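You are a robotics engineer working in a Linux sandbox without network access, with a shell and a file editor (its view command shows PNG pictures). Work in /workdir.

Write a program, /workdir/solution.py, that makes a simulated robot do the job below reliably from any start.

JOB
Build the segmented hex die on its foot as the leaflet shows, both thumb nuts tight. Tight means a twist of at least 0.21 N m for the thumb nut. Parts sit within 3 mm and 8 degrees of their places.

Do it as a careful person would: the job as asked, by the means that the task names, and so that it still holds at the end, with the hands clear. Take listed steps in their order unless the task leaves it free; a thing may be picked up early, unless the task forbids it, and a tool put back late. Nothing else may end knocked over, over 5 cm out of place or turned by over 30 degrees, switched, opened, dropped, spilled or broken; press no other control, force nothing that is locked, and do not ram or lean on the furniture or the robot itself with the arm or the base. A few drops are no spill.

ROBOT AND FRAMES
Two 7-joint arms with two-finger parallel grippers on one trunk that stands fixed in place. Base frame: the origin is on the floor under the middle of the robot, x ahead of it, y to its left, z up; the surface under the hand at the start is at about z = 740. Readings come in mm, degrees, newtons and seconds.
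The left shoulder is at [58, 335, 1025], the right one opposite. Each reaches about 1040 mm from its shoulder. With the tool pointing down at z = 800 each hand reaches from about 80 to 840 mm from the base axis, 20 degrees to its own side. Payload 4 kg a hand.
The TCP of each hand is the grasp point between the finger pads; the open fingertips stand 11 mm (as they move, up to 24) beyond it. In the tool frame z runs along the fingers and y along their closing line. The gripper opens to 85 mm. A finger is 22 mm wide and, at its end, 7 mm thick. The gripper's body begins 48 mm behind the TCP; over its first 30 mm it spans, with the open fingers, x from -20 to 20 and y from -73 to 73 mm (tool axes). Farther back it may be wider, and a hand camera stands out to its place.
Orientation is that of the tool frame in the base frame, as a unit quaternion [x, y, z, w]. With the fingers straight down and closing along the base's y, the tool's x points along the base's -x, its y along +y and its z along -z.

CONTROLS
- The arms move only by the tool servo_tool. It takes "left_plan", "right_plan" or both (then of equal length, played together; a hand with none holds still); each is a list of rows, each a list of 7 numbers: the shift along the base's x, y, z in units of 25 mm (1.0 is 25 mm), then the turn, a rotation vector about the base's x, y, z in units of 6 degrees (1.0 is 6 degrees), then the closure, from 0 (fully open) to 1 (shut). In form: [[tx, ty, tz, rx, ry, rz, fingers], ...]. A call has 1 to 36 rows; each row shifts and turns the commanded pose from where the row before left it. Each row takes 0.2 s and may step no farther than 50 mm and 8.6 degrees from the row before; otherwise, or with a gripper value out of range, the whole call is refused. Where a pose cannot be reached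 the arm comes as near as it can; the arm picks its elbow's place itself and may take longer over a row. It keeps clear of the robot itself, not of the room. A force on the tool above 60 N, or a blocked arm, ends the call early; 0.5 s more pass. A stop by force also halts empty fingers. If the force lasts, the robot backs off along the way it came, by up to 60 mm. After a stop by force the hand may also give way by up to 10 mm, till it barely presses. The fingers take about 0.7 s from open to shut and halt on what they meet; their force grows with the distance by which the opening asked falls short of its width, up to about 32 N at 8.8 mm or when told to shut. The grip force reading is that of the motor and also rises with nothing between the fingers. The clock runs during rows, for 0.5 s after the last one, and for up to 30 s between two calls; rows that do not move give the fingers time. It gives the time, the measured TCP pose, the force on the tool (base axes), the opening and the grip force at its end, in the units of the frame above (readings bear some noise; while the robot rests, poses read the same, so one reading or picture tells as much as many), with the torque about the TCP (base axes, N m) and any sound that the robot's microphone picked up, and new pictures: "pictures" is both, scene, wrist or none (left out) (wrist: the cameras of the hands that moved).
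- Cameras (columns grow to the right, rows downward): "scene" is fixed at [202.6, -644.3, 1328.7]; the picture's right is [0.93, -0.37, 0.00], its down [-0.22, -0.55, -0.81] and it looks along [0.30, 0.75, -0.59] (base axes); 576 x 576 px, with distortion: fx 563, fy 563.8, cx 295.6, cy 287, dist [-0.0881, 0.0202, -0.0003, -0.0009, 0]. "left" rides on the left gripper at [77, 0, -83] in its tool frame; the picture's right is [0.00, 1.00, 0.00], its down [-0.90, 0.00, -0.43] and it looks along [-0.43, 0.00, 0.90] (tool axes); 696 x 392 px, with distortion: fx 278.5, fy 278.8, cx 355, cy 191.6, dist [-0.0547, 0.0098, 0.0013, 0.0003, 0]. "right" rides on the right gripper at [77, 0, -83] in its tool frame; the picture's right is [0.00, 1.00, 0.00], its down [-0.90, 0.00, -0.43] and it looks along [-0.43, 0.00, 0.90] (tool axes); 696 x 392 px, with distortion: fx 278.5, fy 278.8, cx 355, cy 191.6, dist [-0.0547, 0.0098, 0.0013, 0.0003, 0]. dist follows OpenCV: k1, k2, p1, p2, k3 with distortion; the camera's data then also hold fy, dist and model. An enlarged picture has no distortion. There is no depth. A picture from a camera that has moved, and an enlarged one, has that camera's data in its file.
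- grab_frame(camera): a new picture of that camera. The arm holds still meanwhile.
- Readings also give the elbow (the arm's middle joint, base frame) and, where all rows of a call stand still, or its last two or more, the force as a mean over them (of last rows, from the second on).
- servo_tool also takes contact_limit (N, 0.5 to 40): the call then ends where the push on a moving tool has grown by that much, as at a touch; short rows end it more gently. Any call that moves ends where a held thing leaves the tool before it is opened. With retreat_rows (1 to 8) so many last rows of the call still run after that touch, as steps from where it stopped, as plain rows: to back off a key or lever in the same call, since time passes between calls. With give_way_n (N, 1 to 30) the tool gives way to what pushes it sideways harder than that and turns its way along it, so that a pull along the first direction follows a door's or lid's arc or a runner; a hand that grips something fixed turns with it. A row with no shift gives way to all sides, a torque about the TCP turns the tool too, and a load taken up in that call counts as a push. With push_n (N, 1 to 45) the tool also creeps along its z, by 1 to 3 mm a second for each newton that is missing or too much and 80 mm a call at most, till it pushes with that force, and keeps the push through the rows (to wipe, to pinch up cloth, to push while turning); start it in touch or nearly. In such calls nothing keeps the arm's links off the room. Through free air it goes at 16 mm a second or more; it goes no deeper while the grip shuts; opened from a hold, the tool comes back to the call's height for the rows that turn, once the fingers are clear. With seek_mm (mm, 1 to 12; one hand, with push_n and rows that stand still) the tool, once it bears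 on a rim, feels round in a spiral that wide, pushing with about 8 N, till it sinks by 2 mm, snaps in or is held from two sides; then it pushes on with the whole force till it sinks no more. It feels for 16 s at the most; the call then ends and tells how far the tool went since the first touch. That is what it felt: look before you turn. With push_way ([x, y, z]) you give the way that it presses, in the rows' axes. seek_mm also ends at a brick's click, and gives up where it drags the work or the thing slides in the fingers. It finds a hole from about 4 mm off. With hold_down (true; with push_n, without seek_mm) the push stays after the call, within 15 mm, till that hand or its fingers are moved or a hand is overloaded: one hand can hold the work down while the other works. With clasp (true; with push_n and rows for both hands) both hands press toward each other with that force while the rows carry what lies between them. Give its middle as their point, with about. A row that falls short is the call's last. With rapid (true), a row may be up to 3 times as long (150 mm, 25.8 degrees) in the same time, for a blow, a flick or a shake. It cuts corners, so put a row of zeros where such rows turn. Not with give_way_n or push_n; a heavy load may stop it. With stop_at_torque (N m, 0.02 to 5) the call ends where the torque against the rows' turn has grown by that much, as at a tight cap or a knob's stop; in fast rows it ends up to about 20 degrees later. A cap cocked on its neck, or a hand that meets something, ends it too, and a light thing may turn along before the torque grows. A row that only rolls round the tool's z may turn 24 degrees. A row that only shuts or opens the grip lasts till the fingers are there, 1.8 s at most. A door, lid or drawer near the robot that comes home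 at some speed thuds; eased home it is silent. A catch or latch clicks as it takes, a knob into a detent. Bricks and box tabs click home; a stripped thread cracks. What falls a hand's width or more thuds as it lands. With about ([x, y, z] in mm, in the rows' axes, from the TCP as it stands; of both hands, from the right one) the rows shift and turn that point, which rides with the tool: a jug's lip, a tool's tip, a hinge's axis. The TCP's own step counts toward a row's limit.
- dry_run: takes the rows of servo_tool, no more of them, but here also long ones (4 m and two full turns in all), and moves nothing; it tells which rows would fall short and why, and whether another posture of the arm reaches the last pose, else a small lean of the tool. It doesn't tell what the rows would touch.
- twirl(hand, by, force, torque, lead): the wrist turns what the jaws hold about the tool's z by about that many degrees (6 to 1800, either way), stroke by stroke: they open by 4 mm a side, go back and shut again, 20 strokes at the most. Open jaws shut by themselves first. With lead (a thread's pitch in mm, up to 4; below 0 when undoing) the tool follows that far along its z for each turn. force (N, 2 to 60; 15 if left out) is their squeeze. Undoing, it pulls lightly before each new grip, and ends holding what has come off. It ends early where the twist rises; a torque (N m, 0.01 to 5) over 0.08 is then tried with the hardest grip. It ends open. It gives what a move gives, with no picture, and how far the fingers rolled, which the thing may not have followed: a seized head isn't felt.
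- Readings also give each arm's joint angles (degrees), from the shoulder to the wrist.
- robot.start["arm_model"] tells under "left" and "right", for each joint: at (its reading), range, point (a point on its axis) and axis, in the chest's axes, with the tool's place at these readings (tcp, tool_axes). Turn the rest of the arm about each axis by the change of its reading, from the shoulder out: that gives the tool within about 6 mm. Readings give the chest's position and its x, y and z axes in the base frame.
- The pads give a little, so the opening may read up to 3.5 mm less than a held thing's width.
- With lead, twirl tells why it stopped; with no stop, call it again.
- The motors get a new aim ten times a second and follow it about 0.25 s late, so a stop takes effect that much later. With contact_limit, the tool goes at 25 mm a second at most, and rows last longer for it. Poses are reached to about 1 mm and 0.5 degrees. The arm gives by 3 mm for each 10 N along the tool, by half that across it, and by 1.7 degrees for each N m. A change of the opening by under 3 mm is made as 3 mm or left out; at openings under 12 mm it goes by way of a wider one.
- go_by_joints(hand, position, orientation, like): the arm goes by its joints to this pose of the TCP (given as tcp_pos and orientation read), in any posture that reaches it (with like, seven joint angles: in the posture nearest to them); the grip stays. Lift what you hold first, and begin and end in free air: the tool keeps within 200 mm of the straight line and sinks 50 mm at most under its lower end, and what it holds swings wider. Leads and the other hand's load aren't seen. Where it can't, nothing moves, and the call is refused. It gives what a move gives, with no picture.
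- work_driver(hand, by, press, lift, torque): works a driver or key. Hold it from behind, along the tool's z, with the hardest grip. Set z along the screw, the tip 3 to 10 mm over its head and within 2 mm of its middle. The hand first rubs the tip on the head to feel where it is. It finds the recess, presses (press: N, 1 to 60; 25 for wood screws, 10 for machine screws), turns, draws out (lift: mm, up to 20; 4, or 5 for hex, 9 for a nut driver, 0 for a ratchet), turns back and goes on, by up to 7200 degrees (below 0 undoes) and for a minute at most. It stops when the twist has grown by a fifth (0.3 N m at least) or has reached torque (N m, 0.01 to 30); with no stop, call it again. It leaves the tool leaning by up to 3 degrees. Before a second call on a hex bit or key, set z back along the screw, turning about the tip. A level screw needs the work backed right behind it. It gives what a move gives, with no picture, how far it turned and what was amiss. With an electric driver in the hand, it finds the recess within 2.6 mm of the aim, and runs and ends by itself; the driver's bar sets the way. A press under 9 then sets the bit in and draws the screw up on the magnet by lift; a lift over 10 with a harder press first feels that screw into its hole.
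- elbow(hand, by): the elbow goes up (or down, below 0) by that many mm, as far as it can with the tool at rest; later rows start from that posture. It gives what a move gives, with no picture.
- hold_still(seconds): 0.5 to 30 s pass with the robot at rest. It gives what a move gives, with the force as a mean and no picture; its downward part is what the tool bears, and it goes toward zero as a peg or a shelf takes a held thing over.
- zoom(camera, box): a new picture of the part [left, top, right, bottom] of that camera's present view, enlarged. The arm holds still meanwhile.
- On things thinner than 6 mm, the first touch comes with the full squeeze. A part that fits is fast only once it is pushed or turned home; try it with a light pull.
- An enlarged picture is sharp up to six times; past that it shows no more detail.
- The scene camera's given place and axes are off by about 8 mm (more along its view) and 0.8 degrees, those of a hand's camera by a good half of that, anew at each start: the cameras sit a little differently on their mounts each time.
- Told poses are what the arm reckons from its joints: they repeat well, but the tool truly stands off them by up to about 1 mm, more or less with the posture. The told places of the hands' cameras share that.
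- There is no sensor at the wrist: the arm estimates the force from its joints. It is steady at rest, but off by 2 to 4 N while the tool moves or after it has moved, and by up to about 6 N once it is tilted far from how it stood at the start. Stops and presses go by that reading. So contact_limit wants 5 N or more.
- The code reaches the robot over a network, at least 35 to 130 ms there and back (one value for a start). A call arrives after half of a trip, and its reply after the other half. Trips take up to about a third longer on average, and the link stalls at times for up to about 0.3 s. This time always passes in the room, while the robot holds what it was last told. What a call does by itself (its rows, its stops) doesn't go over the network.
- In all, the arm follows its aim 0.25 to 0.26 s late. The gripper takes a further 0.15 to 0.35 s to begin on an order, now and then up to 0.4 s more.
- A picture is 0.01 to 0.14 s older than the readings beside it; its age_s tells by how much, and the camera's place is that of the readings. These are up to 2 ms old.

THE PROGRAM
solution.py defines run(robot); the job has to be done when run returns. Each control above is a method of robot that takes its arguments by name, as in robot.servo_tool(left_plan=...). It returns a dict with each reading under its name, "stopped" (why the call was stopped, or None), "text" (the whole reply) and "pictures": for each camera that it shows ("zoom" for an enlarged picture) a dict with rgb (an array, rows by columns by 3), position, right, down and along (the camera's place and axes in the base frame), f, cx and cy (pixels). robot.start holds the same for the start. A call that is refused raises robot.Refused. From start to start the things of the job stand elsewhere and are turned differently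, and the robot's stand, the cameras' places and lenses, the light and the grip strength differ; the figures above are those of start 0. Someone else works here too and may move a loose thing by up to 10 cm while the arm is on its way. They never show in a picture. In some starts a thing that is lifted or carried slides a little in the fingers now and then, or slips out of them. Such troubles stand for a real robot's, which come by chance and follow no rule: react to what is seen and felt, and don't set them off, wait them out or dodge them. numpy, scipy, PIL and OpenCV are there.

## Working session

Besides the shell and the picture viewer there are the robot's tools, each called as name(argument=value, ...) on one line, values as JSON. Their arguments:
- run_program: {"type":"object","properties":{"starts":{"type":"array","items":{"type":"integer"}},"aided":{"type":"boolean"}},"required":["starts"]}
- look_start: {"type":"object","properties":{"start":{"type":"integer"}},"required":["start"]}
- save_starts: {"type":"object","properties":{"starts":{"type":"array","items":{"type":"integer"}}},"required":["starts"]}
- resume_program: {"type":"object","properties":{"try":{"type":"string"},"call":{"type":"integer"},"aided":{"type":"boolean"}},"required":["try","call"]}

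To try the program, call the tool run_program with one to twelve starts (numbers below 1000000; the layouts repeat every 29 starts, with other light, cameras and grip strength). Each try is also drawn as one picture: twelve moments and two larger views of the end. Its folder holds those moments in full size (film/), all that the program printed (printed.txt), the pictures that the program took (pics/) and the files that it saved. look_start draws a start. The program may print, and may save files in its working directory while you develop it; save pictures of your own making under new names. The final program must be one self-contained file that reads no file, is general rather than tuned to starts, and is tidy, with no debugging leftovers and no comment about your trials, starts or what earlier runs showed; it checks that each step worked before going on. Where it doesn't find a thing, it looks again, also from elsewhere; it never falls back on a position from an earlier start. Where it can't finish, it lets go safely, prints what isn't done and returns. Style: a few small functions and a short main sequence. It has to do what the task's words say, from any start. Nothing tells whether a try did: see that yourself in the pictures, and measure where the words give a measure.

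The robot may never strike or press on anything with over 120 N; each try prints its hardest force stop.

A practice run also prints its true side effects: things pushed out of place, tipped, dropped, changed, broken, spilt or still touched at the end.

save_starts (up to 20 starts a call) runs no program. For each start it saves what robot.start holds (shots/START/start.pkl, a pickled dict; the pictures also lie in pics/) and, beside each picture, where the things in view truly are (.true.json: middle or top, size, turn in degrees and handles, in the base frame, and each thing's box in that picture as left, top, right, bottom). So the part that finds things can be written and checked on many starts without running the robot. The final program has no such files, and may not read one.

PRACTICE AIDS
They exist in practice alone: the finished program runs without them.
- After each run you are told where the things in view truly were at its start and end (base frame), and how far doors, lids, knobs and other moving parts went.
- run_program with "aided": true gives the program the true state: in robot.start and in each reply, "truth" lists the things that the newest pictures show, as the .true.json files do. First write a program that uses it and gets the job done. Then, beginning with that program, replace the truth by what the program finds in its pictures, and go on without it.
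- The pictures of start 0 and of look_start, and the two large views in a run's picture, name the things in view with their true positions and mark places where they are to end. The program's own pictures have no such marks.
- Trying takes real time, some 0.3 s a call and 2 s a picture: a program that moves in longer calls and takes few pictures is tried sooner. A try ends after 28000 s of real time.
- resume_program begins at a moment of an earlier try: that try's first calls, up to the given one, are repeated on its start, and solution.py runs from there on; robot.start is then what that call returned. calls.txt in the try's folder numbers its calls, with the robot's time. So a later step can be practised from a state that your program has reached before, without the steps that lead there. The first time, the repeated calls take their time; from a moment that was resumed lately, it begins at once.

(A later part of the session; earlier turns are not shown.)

```bash
cd /workdir && grep '^go' runs/004_start0/printed.txt | cut -c1-200; python3 - <<'EOF'
import pickle,numpy as np
from PIL import Image
L=pickle.load(open('runs/004_start0/log.pkl','rb'))
def mont(ix,name,cols=2):
    rows=(len(ix)+cols-1)//cols
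    o=Image.new('RGB',(696*cols,392*rows))
    for k,i in enumerate(ix): o.paste(Image.fromarray(L[i]['rgb']),((k%cols)*696,(k//cols)*392))
    o.save(name)
mont([1,4,7,8,9,10],'tmp/a.png'); mont([11,12,13,14,15,16,17,18],'tmp/b.png'); mont([19,20,21,22,23,24,25],'tmp/c.png')
EOF
```

```text
go left [ 400.  450. 1081.] -> [ 400.1  449.5 1082. ] angerr 0.32 gap 85.3 F [-0.3 -2.1 -1.9] None [-75.9, 22.1, -79.1, 91.1, 21.6, 84.7, 175.5] 1.9
go right [472.1  60.  937.6] -> [472.   60.1 937.5] angerr 0.11 gap 85.3 F [ 0.4 -0.6 -0.1] None [32.8, 41.8, -21.0, 68.2, 14.5, 72.5, 126.9] 3.8
go right [559.3  60.  961. ] -> [559.3  59.6 961.4] angerr 0.11 gap 85.3 F [ 0.6 -0.6 -0.6] None [31.0, 51.1, -20.2, 44.9, 15.6, 86.0, 135.0] 5.4
go right [503.8 -64.  916.8] -> [503.5 -64.3 916.9] angerr 0.11 gap 85.3 F [ 0.8 -0.8  0. ] None [18.3, 36.5, -21.1, 82.5, 13.8, 63.6, 138.3] 7.2
go right [591.8 148.5 916.8] -> [588.5 141.5 916.9] angerr 1.34 gap 85.3 F [ 1.1 -1.8  1.1] None [41.5, 73.5, -9.1, 1.9, 9.1, 104.5, 94.4] 9.9
go right [505.  120.7 898.6] -> [501.3 113.1 898.8] angerr 1.52 gap 85.3 F [ 0.5 -0.3  0. ] None [43.3, 50.2, -4.4, 55.9, 3.9, 73.8, 44.3] 12.4
go right [522.3  77.3 919.5] -> [518.5  70.  919.5] angerr 1.29 gap 85.3 F [ 0.  -0.6  0.4] None [43.3, 46.5, 5.0, 59.2, -3.6, 74.4, 7.4] 14.6
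go right [469.7  60.  938.4] -> [466.5  53.1 938.1] angerr 1.27 gap 85.3 F [ 2.5 -0.7 -0.5] None [52.1, 39.0, 16.6, 71.4, -10.9, 71.2, -34.1] 16.8
go right [428.  60. 889.] -> [425.2  52.7 889. ] angerr 1.38 gap 85.3 F [1.4 0.9 0.2] None [55.5, 38.2, 15.8, 82.9, -11.0, 60.5, -36.1] 18.4
go right [542.7  60.  852.8] -> [539.2  53.3 852.2] angerr 1.38 gap 85.3 F [1.3 0.7 0.8] None [45.2, 51.2, 14.6, 63.4, -12.2, 66.9, -29.7] 20.2
go right [503.9  13.  908.1] -> [500.2   6.  908. ] angerr 1.52 gap 85.3 F [1.  0.3 0.4] None [56.5, 33.8, 21.6, 90.4, -3.3, 46.2, -36.0] 21.8
go right [505.  72. 887.] -> [502.   64.  886.8] angerr 1.34 gap 85.3 F [ 0.3 -0.6  1.3] None [50.5, 63.1, 2.7, 35.6, 14.0, 100.3, 42.7] 25.4
go right [ 599. -196.  862.] -> [ 595.6 -203.2  861.9] angerr 1.33 gap 85.3 F [ 1.5 -0.5  0.5] None [-1.7, 45.3, -27.2, 79.1, 21.8, 60.4, 152.0] 28.8
go right [ 483.5 -196.   820.8] -> [ 479.7 -202.7  820.9] angerr 1.15 gap 85.3 F [2.2 0.  0.8] None [17.9, 28.7, -4.8, 125.3, 52.4, 11.8, 109.2] 30.9
go right [ 649. -258.  834.] -> [ 645.5 -265.3  833.7] angerr 1.68 gap 85.3 F [ 0.5 -0.1 -0.5] None [-11.0, 54.3, -36.1, 70.6, 31.6, 64.6, 154.9] 33.0
go right [ 542.  -258.   798.8] -> [ 538.2 -265.5  798.7] angerr 1.28 gap 85.3 F [ 1.4 -1.1  2. ] None [-11.5, 40.7, -29.5, 108.3, 42.1, 31.2, 135.4] 34.7
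go right [ 572.  -228.   798.8] -> [ 568.  -235.2  798.4] angerr 1.38 gap 85.3 F [0.6 0.1 1.3] None [13.8, 45.7, -4.1, 87.8, 16.4, 50.4, 63.7] 38.1
go right [ 431. -128.  847.] -> [ 427.2 -135.1  846.4] angerr 1.49 gap 85.3 F [ 1.5 -1.4  0.4] None [19.4, 30.1, -11.9, 108.9, 9.1, 41.6, 54.9] 40.1
go right [431.  -12.5 805.8] -> [426.8 -19.6 805.3] angerr 1.31 gap 85.3 F [1.9 0.  0.8] None [46.6, 49.0, -3.7, 81.8, 17.5, 65.8, 32.5] 41.9
go right [ 450. -250. 1050.] -> [ 446.9 -256.3 1048.7] angerr 1.16 gap 85.3 F [-0.6 -0.1 -0.6] None [-36.0, 25.3, -68.8, 90.7, 23.8, 80.3, 146.3] 45.7
go left [650. 158. 927.] -> [649.9 158.2 927.4] angerr 0.34 gap 85.3 F [-0.2 -0.1 -1.3] None [-3.4, 57.0, -55.0, 55.0, 43.6, 85.3, 140.8] 48.8
go left [500.3 158.  866.2] -> [499.9 158.8 866.2] angerr 0.24 gap 85.3 F [-1.1  0.2 -1. ] None [-10.2, 38.5, -53.2, 110.2, 57.9, 46.3, 105.0] 50.8
go left [670. 260. 902.] -> [670.4 260.4 902.4] angerr 0.26 gap 85.3 F [-1.1 -0.1 -1.3] None [-13.7, 58.4, -54.7, 57.7, 44.7, 82.3, 149.8] 53.0
go left [520.3 260.  846.2] -> [520.4 260.4 846.2] angerr 0.17 gap 85.3 F [-0.3 -0.9 -1.5] None [-24.8, 39.6, -52.2, 113.8, 61.3, 40.2, 114.8] 55.0
go left [583. 358. 882.] -> [583.3 358.2 882.3] angerr 0.23 gap 85.3 F [ 0.8  0.2 -2.2] None [-33.8, 53.0, -61.4, 82.6, 47.3, 72.6, 147.8] 56.8
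go left [448.6 358.  833.3] -> [448.8 358.1 833.7] angerr 0.31 gap 85.3 F [ 1.   0.5 -2.5] None [-46.0, 37.0, -57.4, 127.9, 69.7, 33.2, 117.2] 58.7
go left [484. 349. 853.] -> [484.7 348.9 853.6] angerr 0.26 gap 85.3 F [-0.4 -0.5 -0.4] None [-40.1, 45.4, -60.5, 105.4, 46.8, 58.2, 139.6] 60.2
go left [365.  349.  811.5] -> [365.4 349.2 811.3] angerr 0.06 gap 85.3 F [ 0.5  0.4 -2.1] None [-37.2, 28.4, -42.3, 144.1, 95.1, 18.5, 88.3] 62.5
```

View /workdir/tmp/a.png

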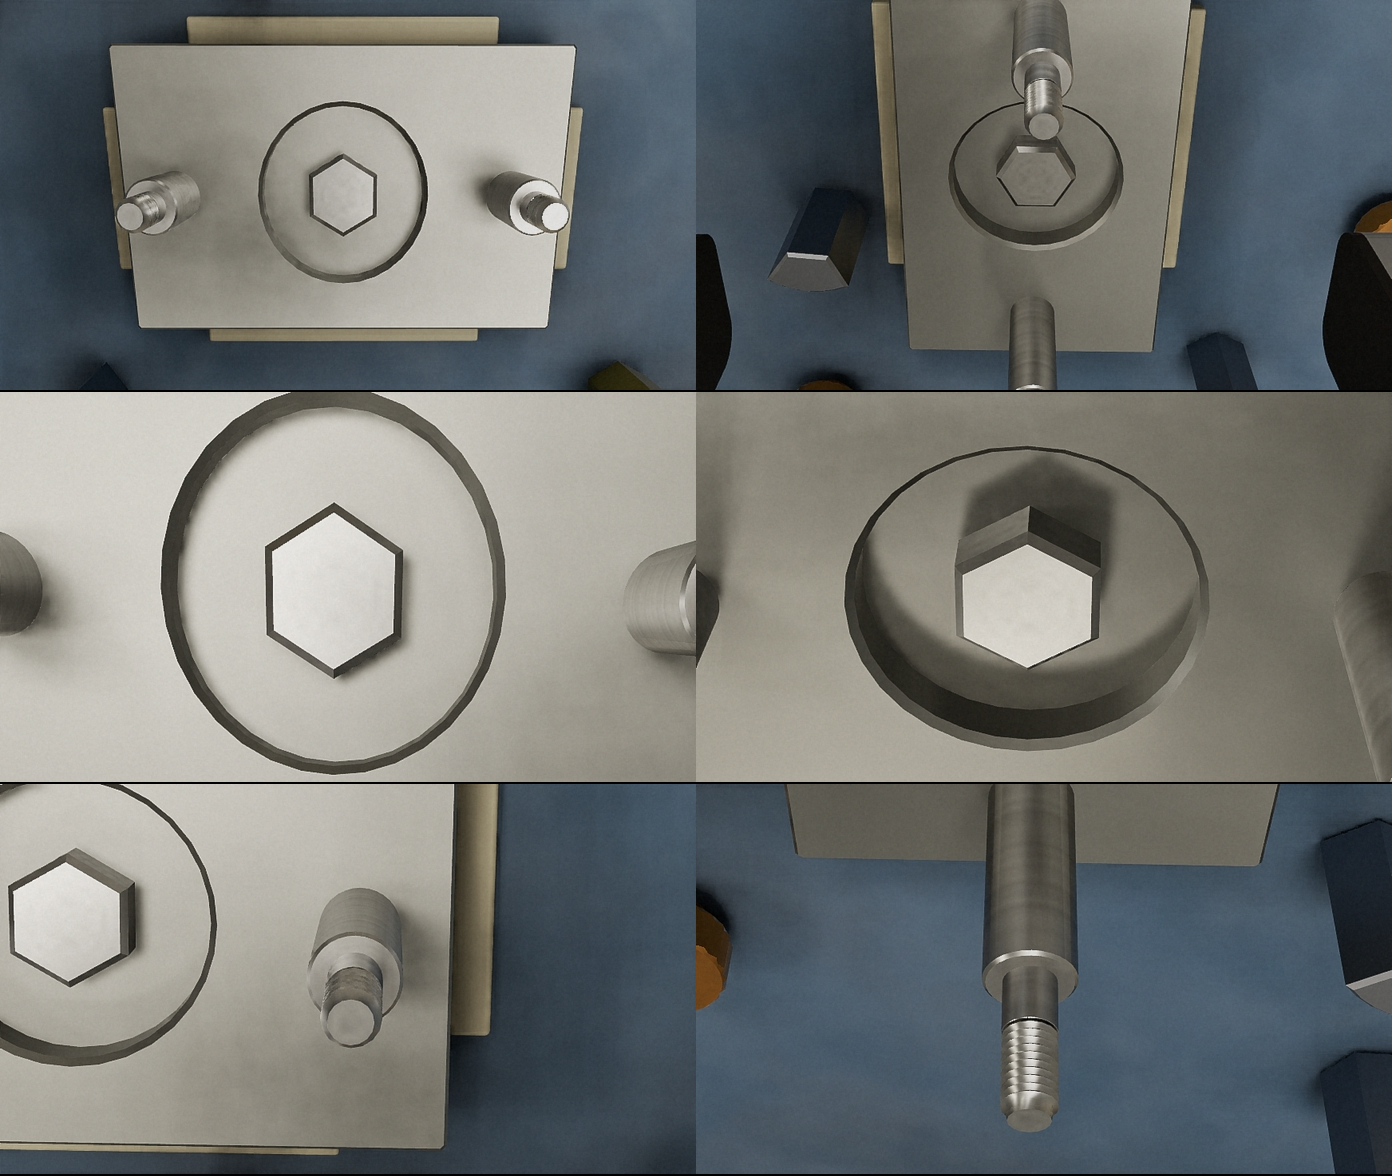

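View /workdir/tmp/b.png

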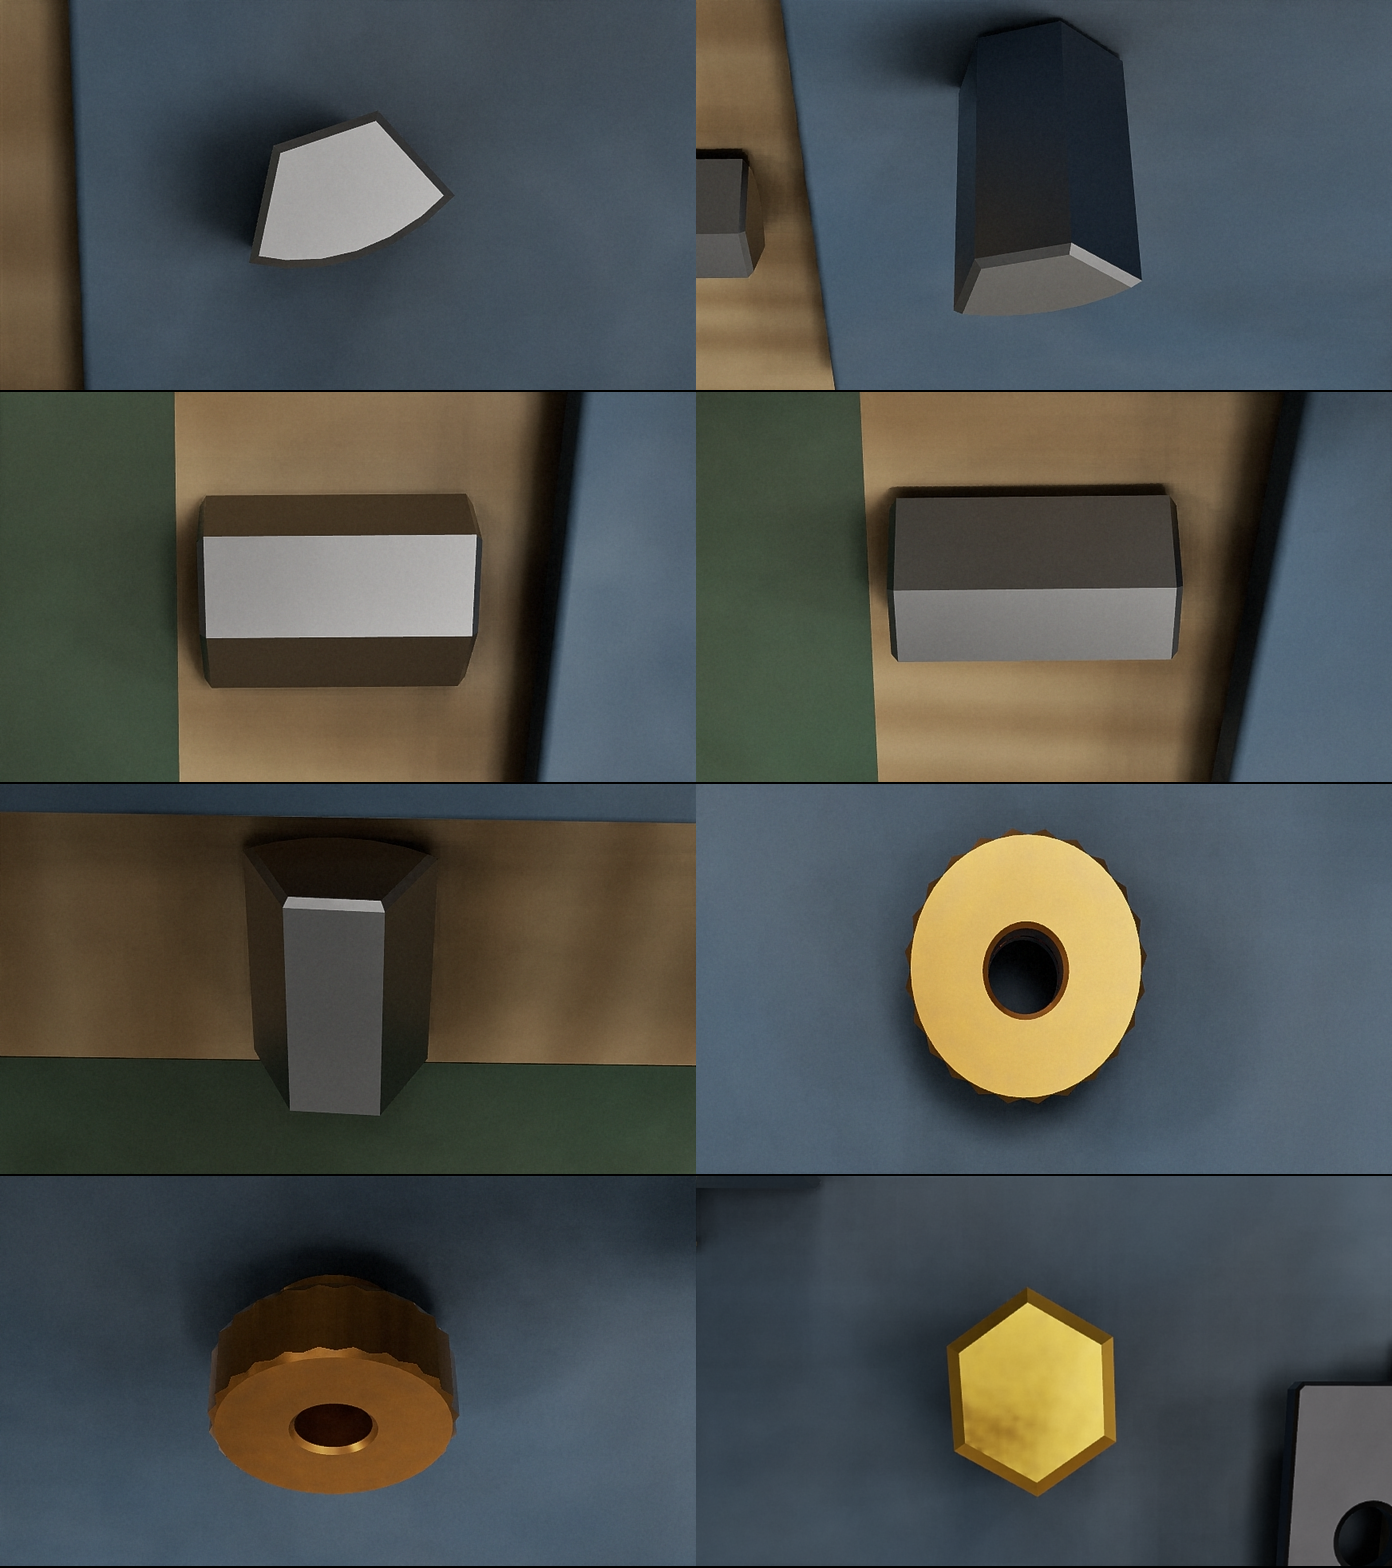

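View /workdir/tmp/c.png

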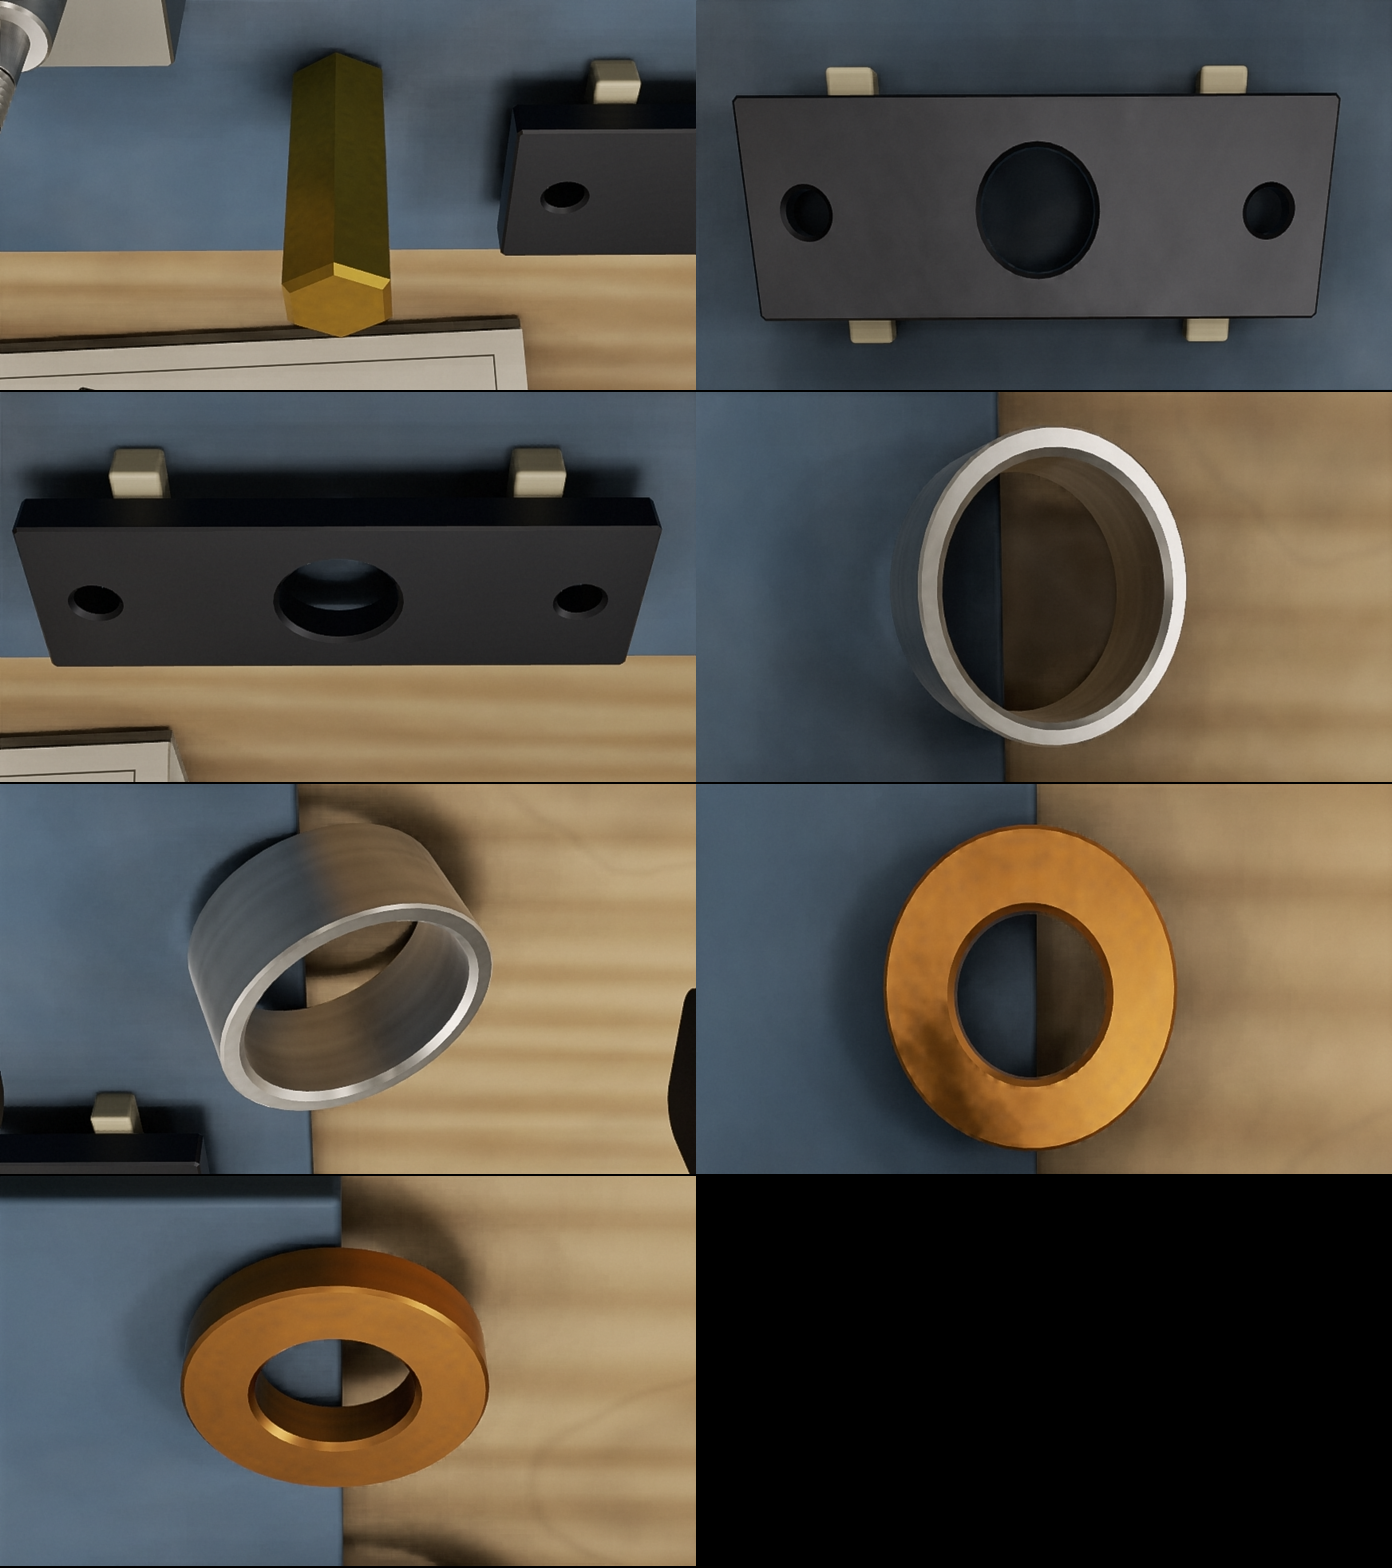

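```bash
cd /workdir && mkdir -p src && cat > src/a_geom.py <<'EOF'
import itertools

import cv2
import numpy as np
from scipy.spatial.transform import Rotation

# ---------------------------------------------------------------- geometry

X, Y, Z = np.eye(3)


def unit(v):
    v = np.asarray(v, float)
    return v / np.maximum(np.linalg.norm(v, axis=-1, keepdims=True), 1e-9)


def turn(axis, degrees):
    """Rotation matrix about an axis."""
    return cv2.Rodrigues(unit(axis) * np.radians(degrees))[0]


def rotvec(matrix):
    """Rotation vector of a matrix, in degrees."""
    return Rotation.from_matrix(matrix).as_rotvec(degrees=True)


def pose(position=(0, 0, 0), rotation=np.eye(3)):
    T = np.eye(4)
    T[:3, :3], T[:3, 3] = rotation, position
    return T


def twist(v):
    """Small motion from a shift (mm) and a rotation vector (radians)."""
    return pose(v[:3], cv2.Rodrigues(np.array(v[3:6], float))[0])


def inverse(T):
    return pose(-T[:3, :3].T @ T[:3, 3], T[:3, :3].T)


def moved(T, points):
    return np.asarray(points, float) @ T[:3, :3].T + T[:3, 3]


def shifted(T, shift):
    return pose(T[:3, 3] + shift, T[:3, :3])


def angle_between(a, b):
    return np.degrees(np.arccos(np.clip(unit(a) @ unit(b), -1, 1)))


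def aligning(a, b):
    """The smallest rotation that takes direction a to direction b."""
    axis = np.cross(a, b)
    if np.linalg.norm(axis) < 1e-6:
        axis = np.cross(a, [0.3, 0.9, 0.1])
    return turn(axis, angle_between(a, b))


class Loft:
    """A convex outline swept through a profile of (offset, height) pairs.

    The profile runs with the material on its left. `sides` holds (direction in degrees, distance)
    of the outline's sides; without it the outline is a point, and the loft is a turned part.
    """

    def __init__(self, profile, sides=None, at=(0, 0), hollow=False):
        self.profile, self.at, self.hollow = np.array(profile, float), np.array(at, float), hollow
        self.round = sides is None
        count = int(np.clip(self.profile[:, 0].max() * 3, 24, 60)) // 4 * 4
        sides = np.array([(360 * i / count, 0) for i in range(count)] if self.round else sides, float)
        self.normals = np.c_[np.cos(np.radians(sides[:, 0])), np.sin(np.radians(sides[:, 0]))]
        self.distances = sides[:, 1]

    def corners(self, offset, height):
        pairs = np.stack([self.normals, np.roll(self.normals, 1, 0)], 1)
        if self.round:
            flat = unit(pairs.sum(1)) * offset
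        else:
            reach = np.c_[self.distances, np.roll(self.distances, 1)] + offset
            flat = np.linalg.solve(pairs, reach[..., None])[..., 0]
        return np.c_[flat + self.at, np.full(len(flat), height)]

    def edges(self):
        """Rows of (start, end, first face normal, second face normal, kind, ring)."""
        runs = np.diff(self.profile, axis=0)
        faces = [np.c_[self.normals * dz, np.full(len(self.normals), -ds)] for ds, dz in unit(runs)]
        rings = [self.corners(*vertex) for vertex in self.profile]
        rows = []
        for k in range(1, len(runs)):
            bend = runs[k - 1, 0] * runs[k, 1] - runs[k - 1, 1] * runs[k, 0]
            rows += zip(rings[k], np.roll(rings[k], -1, 0), faces[k - 1], faces[k],
                        itertools.repeat(RIDGE if bend > 0 else VALLEY), itertools.repeat(k))
        for k in range(1, len(runs) - 1):
            if abs(runs[k, 1]) > 2.5 and not self.hollow and (runs[k, 1] > 0):
                before = np.roll(faces[k], 1, 0)
                kinds = np.where((faces[k] * before).sum(1) > 0.93, SMOOTH, RIDGE)
                rows += zip(rings[k], rings[k + 1], faces[k], before, kinds, itertools.repeat(-k))
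        return rows

    def contains(self, points):
        flat = points[..., :2] - self.at
        offset = np.hypot(flat[..., 0], flat[..., 1]) if self.round else (flat @ self.normals.T - self.distances).max(-1)
        inside = np.zeros(offset.shape, bool)
        for (s0, z0), (s1, z1) in zip(self.profile, np.roll(self.profile, -1, 0)):
            if z0 != z1 and (s0 > 0 or s1 > 0 or not self.hollow) and min(s0, s1) > -4:
                share = (points[..., 2] - z0) / (z1 - z0)
                inside ^= (share >= 0) & (share < 1) & (offset < s0 + share * (s1 - s0))
        return inside


RIDGE, VALLEY, SMOOTH = range(3)
EOF
cat > tmp/meas.py <<'EOF'
import sys,pickle; sys.path.insert(0,'src')
from a_geom import *
from scipy.optimize import least_squares
np.set_printoptions(precision=3,suppress=True,linewidth=200)
L=pickle.load(open('runs/004_start0/log.pkl','rb'))
def camT(z): 
    R=np.array([z['right'],z['down'],z['along']]).T; u,_,vt=np.linalg.svd(R); return pose(z['position'],u@vt)
def proj(z,C,P):
    q=moved(inverse(C),P); return q[...,:2]/q[...,2:]*z['f']+[z['cx'],z['cy']]
def back(z,C,uv,h):
    d=C[:3,:3]@np.array([(uv[0]-z['cx'])/z['f'],(uv[1]-z['cy'])/z['f'],1]); return C[:3,3]+d*(h-C[2,3])/d[2]
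EOF
python3 - <<'EOF'
exec(open('tmp/meas.py').read())
from PIL import Image
o=Image.new('RGB',(696*2,392*3))
for k,i in enumerate([0,2,3,5,6,1]): o.paste(Image.fromarray(L[i]['rgb']),((k%2)*696,(k//2)*392))
o.save('tmp/a.png')
for uv in [(109,45),(576,45),(549,327),(139,327),(343,195)]: print(back(L[1],camT(L[1]),uv,776))
print([(z['f'],z['cx'],z['cy']) for z in L[:8]])
EOF
```

```text
[462.649  -7.778 776.   ]
[462.396 123.97  776.   ]
[542.011 124.822 776.   ]
[542.263  -7.818 776.   ]
[502.149  58.207 776.   ]
[(911.3, 349.8, 203.5), (828.7, 348.1, 513.3), (771.4, -91.0, 273.6), (753.3, 760.6, 293.1), (817.6, 343.4, 81.9), (824.8, 361.8, 229.9), (791.5, 373.3, 433.8), (1168.7, 387.2, 789.0)]
```

View /workdir/tmp/a.png

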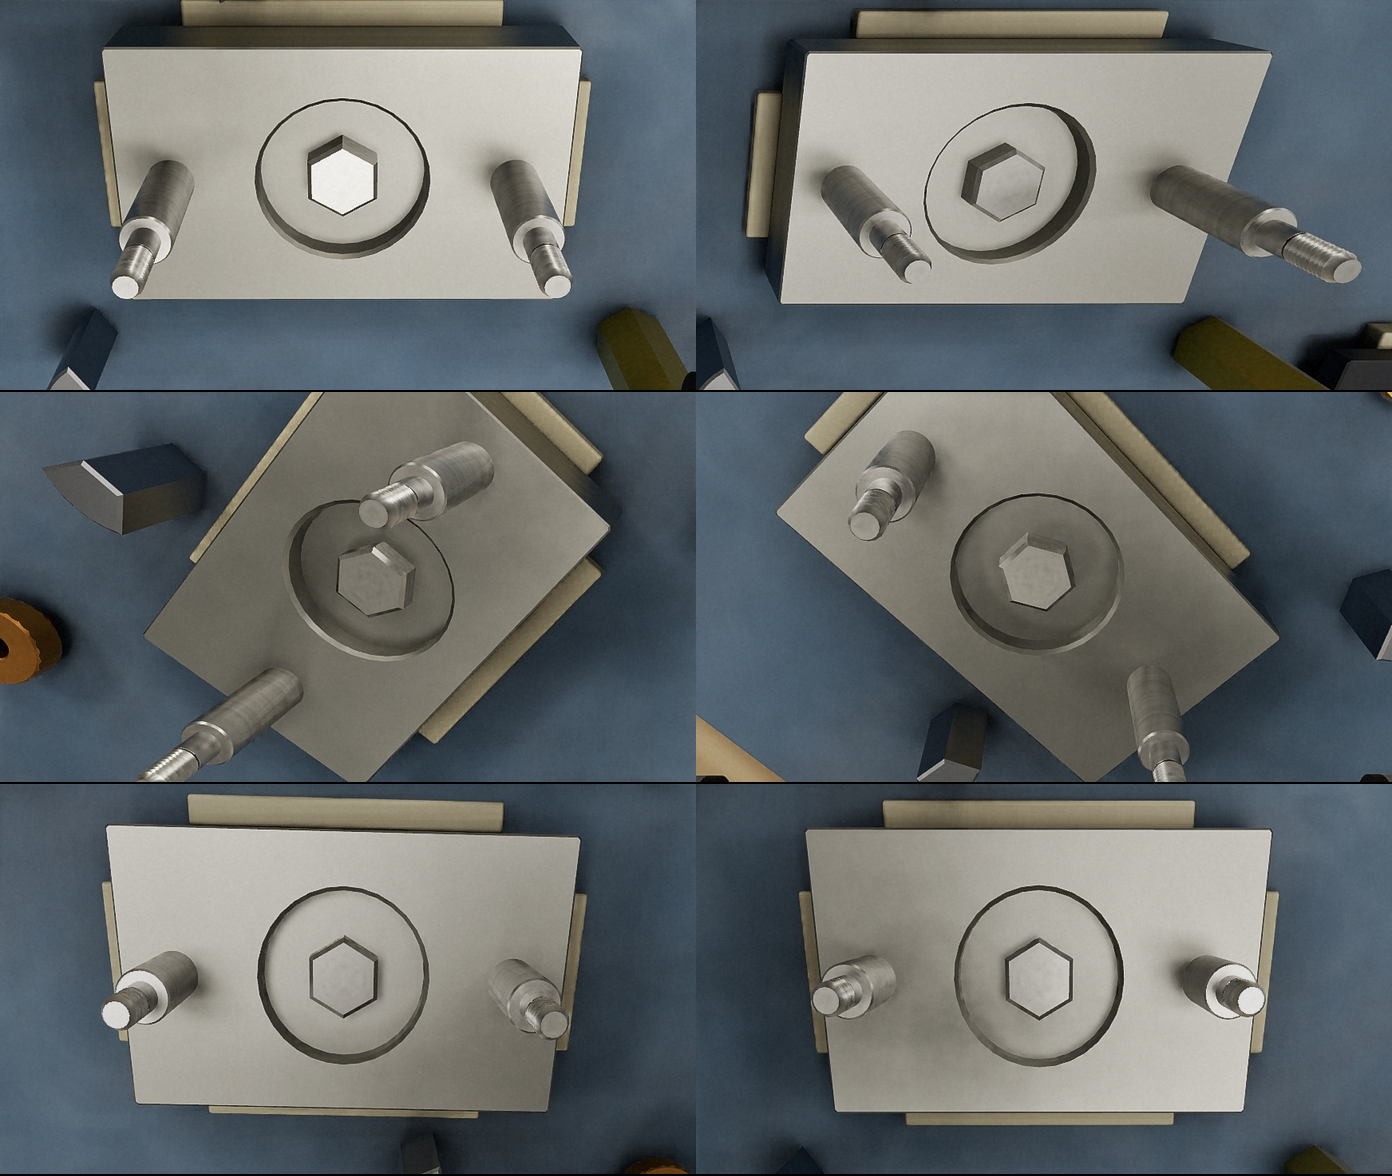

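```bash
cd /workdir && cat > tmp/ba0.py <<'EOF'
exec(open('tmp/meas.py').read())
obs={0:{'A':(103,49),'B':(581,50),'boss':(342,182),'s1':(125,286),'s2':(556,284)},
1:{'A':(109,45),'B':(576,45),'C':(549,327),'D':(139,327),'boss':(343,195.5),'s1':(130,216),'s2':(555,216)},
2:{'A':(110,53),'B':(576,53),'C':(488,303),'D':(85,303),'boss':(313,187),'s1':(221,271),'s2':(651,271)},
6:{'C':(106,41),'D':(580,54),'A':(547,326),'B':(137,319),'boss':(344,193),'s2':(116,230),'s1':(553,240)},
5:{'B':(81,121),'D':(583,245),'boss':(341,183),'s2':(169,134)},
3:{'A':(144,245),'C':(610,136),'boss':(375,191),'s2':(375,122)}}
def pts(x):
    cx,cy,h,hb,sy,hs,a,b=x[6:14]
    return {'A':[cx-a,cy-b,h],'B':[cx-a,cy+b,h],'C':[cx+a,cy+b,h],'D':[cx+a,cy-b,h],'boss':[cx,cy,hb],'s1':[cx,cy-sy,hs],'s2':[cx,cy+sy,hs]}
def res(x):
    P=pts(x); r=[]
    for i,o in obs.items():
        C=camT(L[i])@twist(x[:6])
        for k,uv in o.items(): r+=list(proj(L[i],C,P[k])-uv)
    r.append((x[11]-836)*10)
    return np.array(r)
s=least_squares(res,[0,0,0,0,0,0,505,60,776,774,47,836,40,66]); print(s.x[:3],np.degrees(s.x[3:6]),s.x[6:]); print(res(s.x).round(1))
np.save('tmp/m0.npy',s.x[:6])
EOF
python3 tmp/ba0.py
```

```text
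[2.061 1.187 2.478] [0.18  0.016 0.136] [503.584  60.671 776.285 775.323  49.977 836.001  39.358  65.343]
[-0.6 -0.1  1.3 -1.2  0.9 -2.3  0.5 -0.2  1.2  1.5  0.7  1.1  0.1  1.1 -1.8 -0.1  0.9  0.1  0.3  0.3 -0.   1.  -0.4  0.8  1.6  0.1  1.7  0.1 -0.5 -0.6 -0.8 -0.4 -1.3 -1.2 -0.8 -0.1 -0.5 -0.2  0.4
  0.8  0.1 -0.2  0.1  1.  -0.6 -0.5 -0.6  1.6  0.2  0.5  0.   0.1 -0.5 -1.9  1.9 -0.4  1.  -0.1  0.7 -2.   0.4 -1.  -0.9  1.1 -3.7  0.2 -1.3  0.7  0. ]
```

```bash
cd /workdir && python3 - <<'EOF'
s=open('src/a_geom.py').read()
a=s.index('class Loft:')
s=s[:a]+'''RIDGE, VALLEY, SMOOTH = range(3)


class Loft:
    """A convex outline swept through a profile of (offset, height) pairs.

    The profile runs with the material on its left. `sides` holds (direction in degrees, distance)
    of the outline's sides; without it the outline is a point, and the loft is a turned shape.
    """

    def __init__(self, profile, sides=None, at=(0, 0), hollow=False):
        self.profile, self.at, self.hollow = np.array(profile, float), np.array(at, float), hollow
        self.round = sides is None
        count = int(np.clip(self.profile[:, 0].max() * 3, 24, 60)) // 4 * 4
        sides = np.array([(360 * i / count, 0) for i in range(count)] if self.round else sides, float)
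        self.normals = np.c_[np.cos(np.radians(sides[:, 0])), np.sin(np.radians(sides[:, 0]))]
        self.distances = sides[:, 1]

    def corners(self, offset, height):
        pairs = np.stack([self.normals, np.roll(self.normals, 1, 0)], 1)
        if self.round:
            flat = unit(pairs.sum(1)) * offset * (1 + 3.3 / len(pairs) ** 2)
        else:
            reach = np.c_[self.distances, np.roll(self.distances, 1)] + offset
            flat = np.linalg.solve(pairs, reach[..., None])[..., 0]
        return np.c_[flat + self.at, np.full(len(flat), height)]

    def edges(self):
        """Rows of (start, end, first face normal, second face normal, kind, ring)."""
        runs = np.diff(self.profile, axis=0)
        faces = [np.c_[self.normals * dz, np.full(len(self.normals), -ds)] for ds, dz in unit(runs)]
        rings = [self.corners(*vertex) for vertex in self.profile]
        rows = []
        for k in range(1, len(runs)):
            bend = runs[k - 1, 0] * runs[k, 1] - runs[k - 1, 1] * runs[k, 0]
            rows += zip(rings[k], np.roll(rings[k], -1, 0), faces[k - 1], faces[k],
                        itertools.repeat(RIDGE if bend > 0 else VALLEY), itertools.repeat(k))
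        for k in np.flatnonzero(runs[:, 1] > 2.5):
            before = np.roll(faces[k], 1, 0)
            kinds = np.where((faces[k] * before).sum(1) > 0.93, SMOOTH, RIDGE)
            rows += zip(rings[k], rings[k + 1], faces[k], before, kinds, itertools.repeat(-k))
        return rows

    def contains(self, points):
        flat = points[..., :2] - self.at
        if self.round:
            offset = np.hypot(flat[..., 0], flat[..., 1])
        else:
            offset = (flat @ self.normals.T - self.distances).max(-1)
        inside = np.zeros(offset.shape, bool)
        for (s0, z0), (s1, z1) in zip(self.profile, self.profile[1:]):
            if z0 != z1:
                share = (points[..., 2] - z0) / (z1 - z0)
                inside ^= (share >= 0) & (share < 1) & (offset < s0 + share * (s1 - s0))
        return inside


class Shape:
    """A solid made of lofts, with points along its edges."""

    def __init__(self, *lofts, spacing=1.5):
        self.lofts = lofts
        rows = []
        for n, loft in enumerate(lofts):
            for start, end, first, second, kind, ring in loft.edges():
                length = np.linalg.norm(end - start)
                count = max(1, round(length / spacing))
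                rows += [(start + (end - start) * (i + 0.5) / count, unit(end - start), first, second, kind,
                          length / count, n * 100 + ring) for i in range(count)]
        (self.points, self.tangents, self.first, self.second, self.kinds,
         self.lengths, self.rings) = map(np.array, zip(*rows))
        self.radius = np.linalg.norm(self.points, axis=1).max()

    def contains(self, points):
        inside = np.zeros(points.shape[:-1], bool)
        for loft in self.lofts:
            inside = inside & ~loft.contains(points) if loft.hollow else inside | loft.contains(points)
        return inside

    def hides(self, points, eye):
        """Which of the points, given in the shape's frame, it hides from the eye."""
        rays = unit(eye - points)
        near = np.linalg.norm(np.cross(points, rays), axis=1) < self.radius
        hidden = np.zeros(len(points), bool)
        steps = np.cumsum(np.linspace(0.7, 5, 34))[:, None, None]
        hidden[near] = self.contains(points[near] + steps * rays[near]).any(0)
        return hidden

    def visible(self, eye):
        """Indices of the edge points that show from the eye, given in the shape's frame."""
        rays = unit(eye - self.points)
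        a, b = (rays * self.first).sum(1), (rays * self.second).sum(1)
        shown = np.select([self.kinds == RIDGE, self.kinds == VALLEY], [np.maximum(a, b) > 0.03, np.minimum(a, b) > 0.03],
                          a * b < 0)
        index = np.flatnonzero(shown)
        lifted = self.points[index] + 0.25 * unit(self.first[index] + self.second[index])
        return index[~self.hides(lifted, eye)]
'''
open('src/a_geom.py','w').write(s)
EOF
cat > tmp/models0.py <<'EOF'
def hexa(d): return [(60*i,d) for i in range(6)]
def rect(a,b): return [(0,a),(90,b),(180,a),(270,b)]
def prism(sides,z0,z1,c): return Loft([(-c-1,z0),(-c,z0),(0,z0+c),(0,z1-c),(-c,z1),(-c-1,z1)],sides)
def tube(ri,ro,h,ci,co):
    m=(ri+ro)/2
    return Loft([(m,-h),(ro-co,-h),(ro,co-h),(ro,h-co),(ro-co,h),(ri+ci,h),(ri,h-ci),(ri,ci-h),(ri+ci,-h),(m,-h)])
def bore(r,h,c,at=(0,0)): return Loft([(r+2,h),(r+c,h),(r,h-c),(r,c-h),(r+c,-h),(r+2,-h)],at=at,hollow=True)
def stud(x): return Loft([(9,0),(7.5,0),(7.5,37.5),(7,38),(4,38),(4,58.8),(2.9,60),(0,60)],at=(x,0))
FOOT=Shape(prism(rect(66,40),-24,0,0.5),Loft([(27,0),(25.4,0),(24.4,-1),(24.4,-7),(0,-7)],hollow=True),
  Loft([(2,-7),(0,-7),(0,-1),(-1,0),(-3,0)],hexa(9.8)),stud(-50),stud(50))
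a=[(-25+10*i) for i in range(6)]
SEG=Shape(prism([(x,23.91-17*np.cos(np.radians(x))) for x in a]+[(120,8.5),(180,7),(240,8.5)],-18,18,0.8))
BAR=Shape(prism(hexa(10),-30,30,1.4))
RING=Shape(tube(24.5,29.5,13,1.2,0.5))
WASH=Shape(tube(12.2,23.5,4.5,1,0.7))
NUT=Shape(Loft([(6,-8),(8,-8),(8,-2),(13.1,-2),(13.7,-1.4),(13.7,7.4),(13.1,8),(4.9,8),(4.2,7.3),(4.2,-7.3),(4.9,-8),(6,-8)]))
PLATE=Shape(prism(rect(63,22),-4.5,4.5,0.5),bore(12.4,4.5,1),bore(4.6,4.5,1,(-50,0)),bore(4.6,4.5,1,(50,0)))
EOF
cat > tmp/meas2.py <<'EOF'
exec(open('tmp/meas.py').read()); exec(open('tmp/models0.py').read())
M=twist(np.load('tmp/m0.npy'))
def prep(z):
    if 'L' not in z: z['L']=cv2.GaussianBlur(np.log(z['rgb'].astype(np.float32)+15),(0,0),0.7)
def search(z,C,S,T,reach,idx=None):
    prep(z); E=inverse(C)@T
    if idx is None: idx=S.visible(inverse(E)[:3,3])
    P=S.points[idx]; uv=proj(z,C,moved(T,P)); t=unit(proj(z,C,moved(T,P+0.1*S.tangents[idx]))-uv); n=np.c_[-t[:,1],t[:,0]]
    ok=(uv[:,0]>3)&(uv[:,0]<692)&(uv[:,1]>3)&(uv[:,1]<386); idx,uv,n,t=idx[ok],uv[ok],n[ok],t[ok]
    st=np.arange(-reach-1,reach+1.01,0.5)
    g=0
    for o in (-1.5,0,1.5):
        m=(uv[:,None]+n[:,None]*st[None,:,None]+o*t[:,None]).astype(np.float32)
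        g=g+cv2.remap(z['L'],m[...,0],m[...,1],cv2.INTER_LINEAR,borderMode=cv2.BORDER_REPLICATE)/3
    g=np.linalg.norm(g[:,2:]-g[:,:-2],axis=2); st=st[1:-1]
    pk=(g[:,1:-1]>=g[:,2:])&(g[:,1:-1]>g[:,:-2]); sc=np.where(pk,np.minimum(g[:,1:-1],0.25)*np.exp(-0.5*(st[1:-1]/(reach*0.6))**2),0)
    k=sc.argmax(1)+1; r=np.arange(len(k)); a,b,c=g[r,k-1],g[r,k],g[r,k+1]
    off=st[k]+0.25*(a-c)/np.minimum(a-2*b+c,-1e-6); w=np.clip((b-0.03)/0.1,0,1)*(sc.max(1)>0)
    return idx,uv+n*np.clip(off,-reach,reach)[:,None],n,w
def resid(z,C,P,f): return ((proj(z,C,P)-f[1])*f[2]).sum(1)*f[3]
def fitview(z,C,S,T,reaches=(12,8,5,3,2,2),dof=None):
    for reach in reaches:
        f=search(z,C,S,T,reach)
        s=least_squares(lambda x:np.r_[resid(z,C,moved(T@twist(x),S.points[f[0]]),f),x[:3]*0.3,x[3:]*20],np.zeros(6),loss='cauchy',f_scale=reach/4,x_scale=[1,1,1,.02,.02,.02])
        T=T@twist(s.x)
    return T
def draw(z,C,S,T,sc=1):
    im=cv2.resize(z['rgb'],None,fx=sc,fy=sc,interpolation=cv2.INTER_CUBIC); idx=S.visible(inverse(inverse(C)@T)[:3,3])
    for u,v in proj(z,C,moved(T,S.points[idx])): cv2.circle(im,(int(round((u+.5)*sc*4-2)),int(round((v+.5)*sc*4-2))),3,(255,0,0),-1,cv2.LINE_AA,2)
    return im
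def mont(ims,name,cols=2):
    h,w=max(i.shape[0] for i in ims),max(i.shape[1] for i in ims); rows=(len(ims)+cols-1)//cols; o=np.zeros((rows*h,cols*w,3),np.uint8)
    for k,i in enumerate(ims): o[k//cols*h:k//cols*h+i.shape[0],k%cols*w:k%cols*w+i.shape[1]]=i
    cv2.imwrite(name,o[...,::-1])
def rings(views,S,reach=3):
    F=[search(z,C,S,T,reach) for z,C,T in views]
    for ring in sorted(set(S.rings)):
        lo=S.lofts[(ring+50)//100]; k=(ring+50)%100-50
        def r(x):
            out=[]
            for (z,C,T),f in zip(views,F):
                m=S.rings[f[0]]==ring; i=f[0][m]; nn=S.first[i]+S.second[i]; nn[:,2]=0
                if k>0:
                    nn=np.cross(S.tangents[i],Z)
                out+=list(resid(z,C,moved(T,S.points[i]+unit(nn)*x[0]+Z*x[1]),[a[m] for a in f]))
            return np.r_[out,x*0.5]
        s=least_squares(r,[0,0],loss='cauchy',f_scale=0.5); n=sum((f[3][S.rings[f[0]]==ring]).sum() for f in F)
        if n>5: print('ring',ring,lo.profile[abs(k)],'->',lo.profile[abs(k)]+s.x,'n %.0f rms %.2f'%(n,np.sqrt((s.fun**2).sum()/n)))
EOF
python3 - <<'EOF'
exec(open('tmp/meas2.py').read())
T0=pose([503.6,60.6,776],turn(Z,90)); V=[];ims=[]
for i in range(11):
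    z=L[i];C=camT(z)@M; T=fitview(z,C,FOOT,T0); V.append((z,C,T)); print(i,T[:3,3],rotvec(T[:3,:3]@T0[:3,:3].T)); ims.append(draw(z,C,FOOT,T))
rings(V,FOOT,4)
mont([ims[i] for i in (0,2,7,8,9,10)],'tmp/a.png')
EOF
```

```text
0 [503.72   60.452 776.218] [-0.178 -0.049 -0.041]
1 [503.501  60.472 776.117] [-0.195 -0.13  -0.035]
2 [503.782  60.751 775.763] [-0.133 -0.099 -0.013]
3 [503.389  60.675 776.263] [-0.354  0.069  0.002]
4 [503.371  60.525 775.851] [-0.236  0.074 -0.023]
5 [503.07   60.621 776.081] [ 0.011  0.163 -0.07 ]
6 [503.659  60.743 775.829] [ 0.099 -0.043 -0.051]
7 [503.574  60.602 776.325] [ 1.11   0.529 -0.802]
8 [503.658  60.682 776.546] [ 0.301 -0.28   1.496]
9 [503.187  60.914 775.493] [0.196 0.029 0.042]
10 [503.733  60.685 775.808] [-0.488  0.042 -0.102]
ring -2 [  0.  -23.5] -> [ -0.31  -23.507] n 99 rms 1.32
ring 2 [  0.  -23.5] -> [ -0.131 -24.245] n 303 rms 0.43
ring 3 [ 0.  -0.5] -> [ 0.019 -0.609] n 1771 rms 0.98
ring 4 [-0.5  0. ] -> [-0.513  0.12 ] n 1838 rms 0.47
ring 101 [25.4  0. ] -> [25.484  0.227] n 1074 rms 0.35
ring 102 [24.4 -1. ] -> [24.317 -1.044] n 1035 rms 0.96
ring 103 [24.4 -7. ] -> [24.383 -7.875] n 664 rms 0.79
ring 199 [ 0. -7.] -> [ 0.371 -7.005] n 105 rms 1.00
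ring 201 [ 0. -7.] -> [ 0.229 -8.132] n 135 rms 1.02
ring 202 [ 0. -1.] -> [ 0.301 -1.403] n 462 rms 1.51
ring 203 [-1.  0.] -> [-0.788  0.225] n 407 rms 0.44
ring 296 [ 4. 38.] -> [ 3.972 38.   ] n 192 rms 0.72
ring 299 [7.5 0. ] -> [ 6.99  -0.071] n 456 rms 1.15
ring 301 [7.5 0. ] -> [6.99  0.159] n 73 rms 0.70
ring 302 [ 7.5 37.5] -> [ 7.064 37.068] n 144 rms 1.09
ring 303 [ 7. 38.] -> [ 6.883 37.939] n 146 rms 1.31
ring 304 [ 4. 38.] -> [ 3.995 37.481] n 64 rms 0.36
ring 305 [ 4.  58.8] -> [ 3.998 58.437] n 120 rms 1.24
ring 306 [ 2.9 60. ] -> [ 2.984 60.506] n 131 rms 0.62
ring 396 [ 4. 38.] -> [ 3.971 37.999] n 188 rms 0.73
ring 399 [7.5 0. ] -> [ 6.954 -0.046] n 332 rms 0.41
ring 401 [7.5 0. ] -> [6.979 0.091] n 74 rms 1.59
ring 402 [ 7.5 37.5] -> [ 7.064 37.027] n 127 rms 1.10
ring 403 [ 7. 38.] -> [ 6.926 37.719] n 130 rms 1.20
ring 404 [ 4. 38.] -> [ 3.953 37.342] n 70 rms 0.60
ring 405 [ 4.  58.8] -> [ 3.986 58.367] n 141 rms 1.17
ring 406 [ 2.9 60. ] -> [ 2.987 60.35 ] n 168 rms 0.49
```

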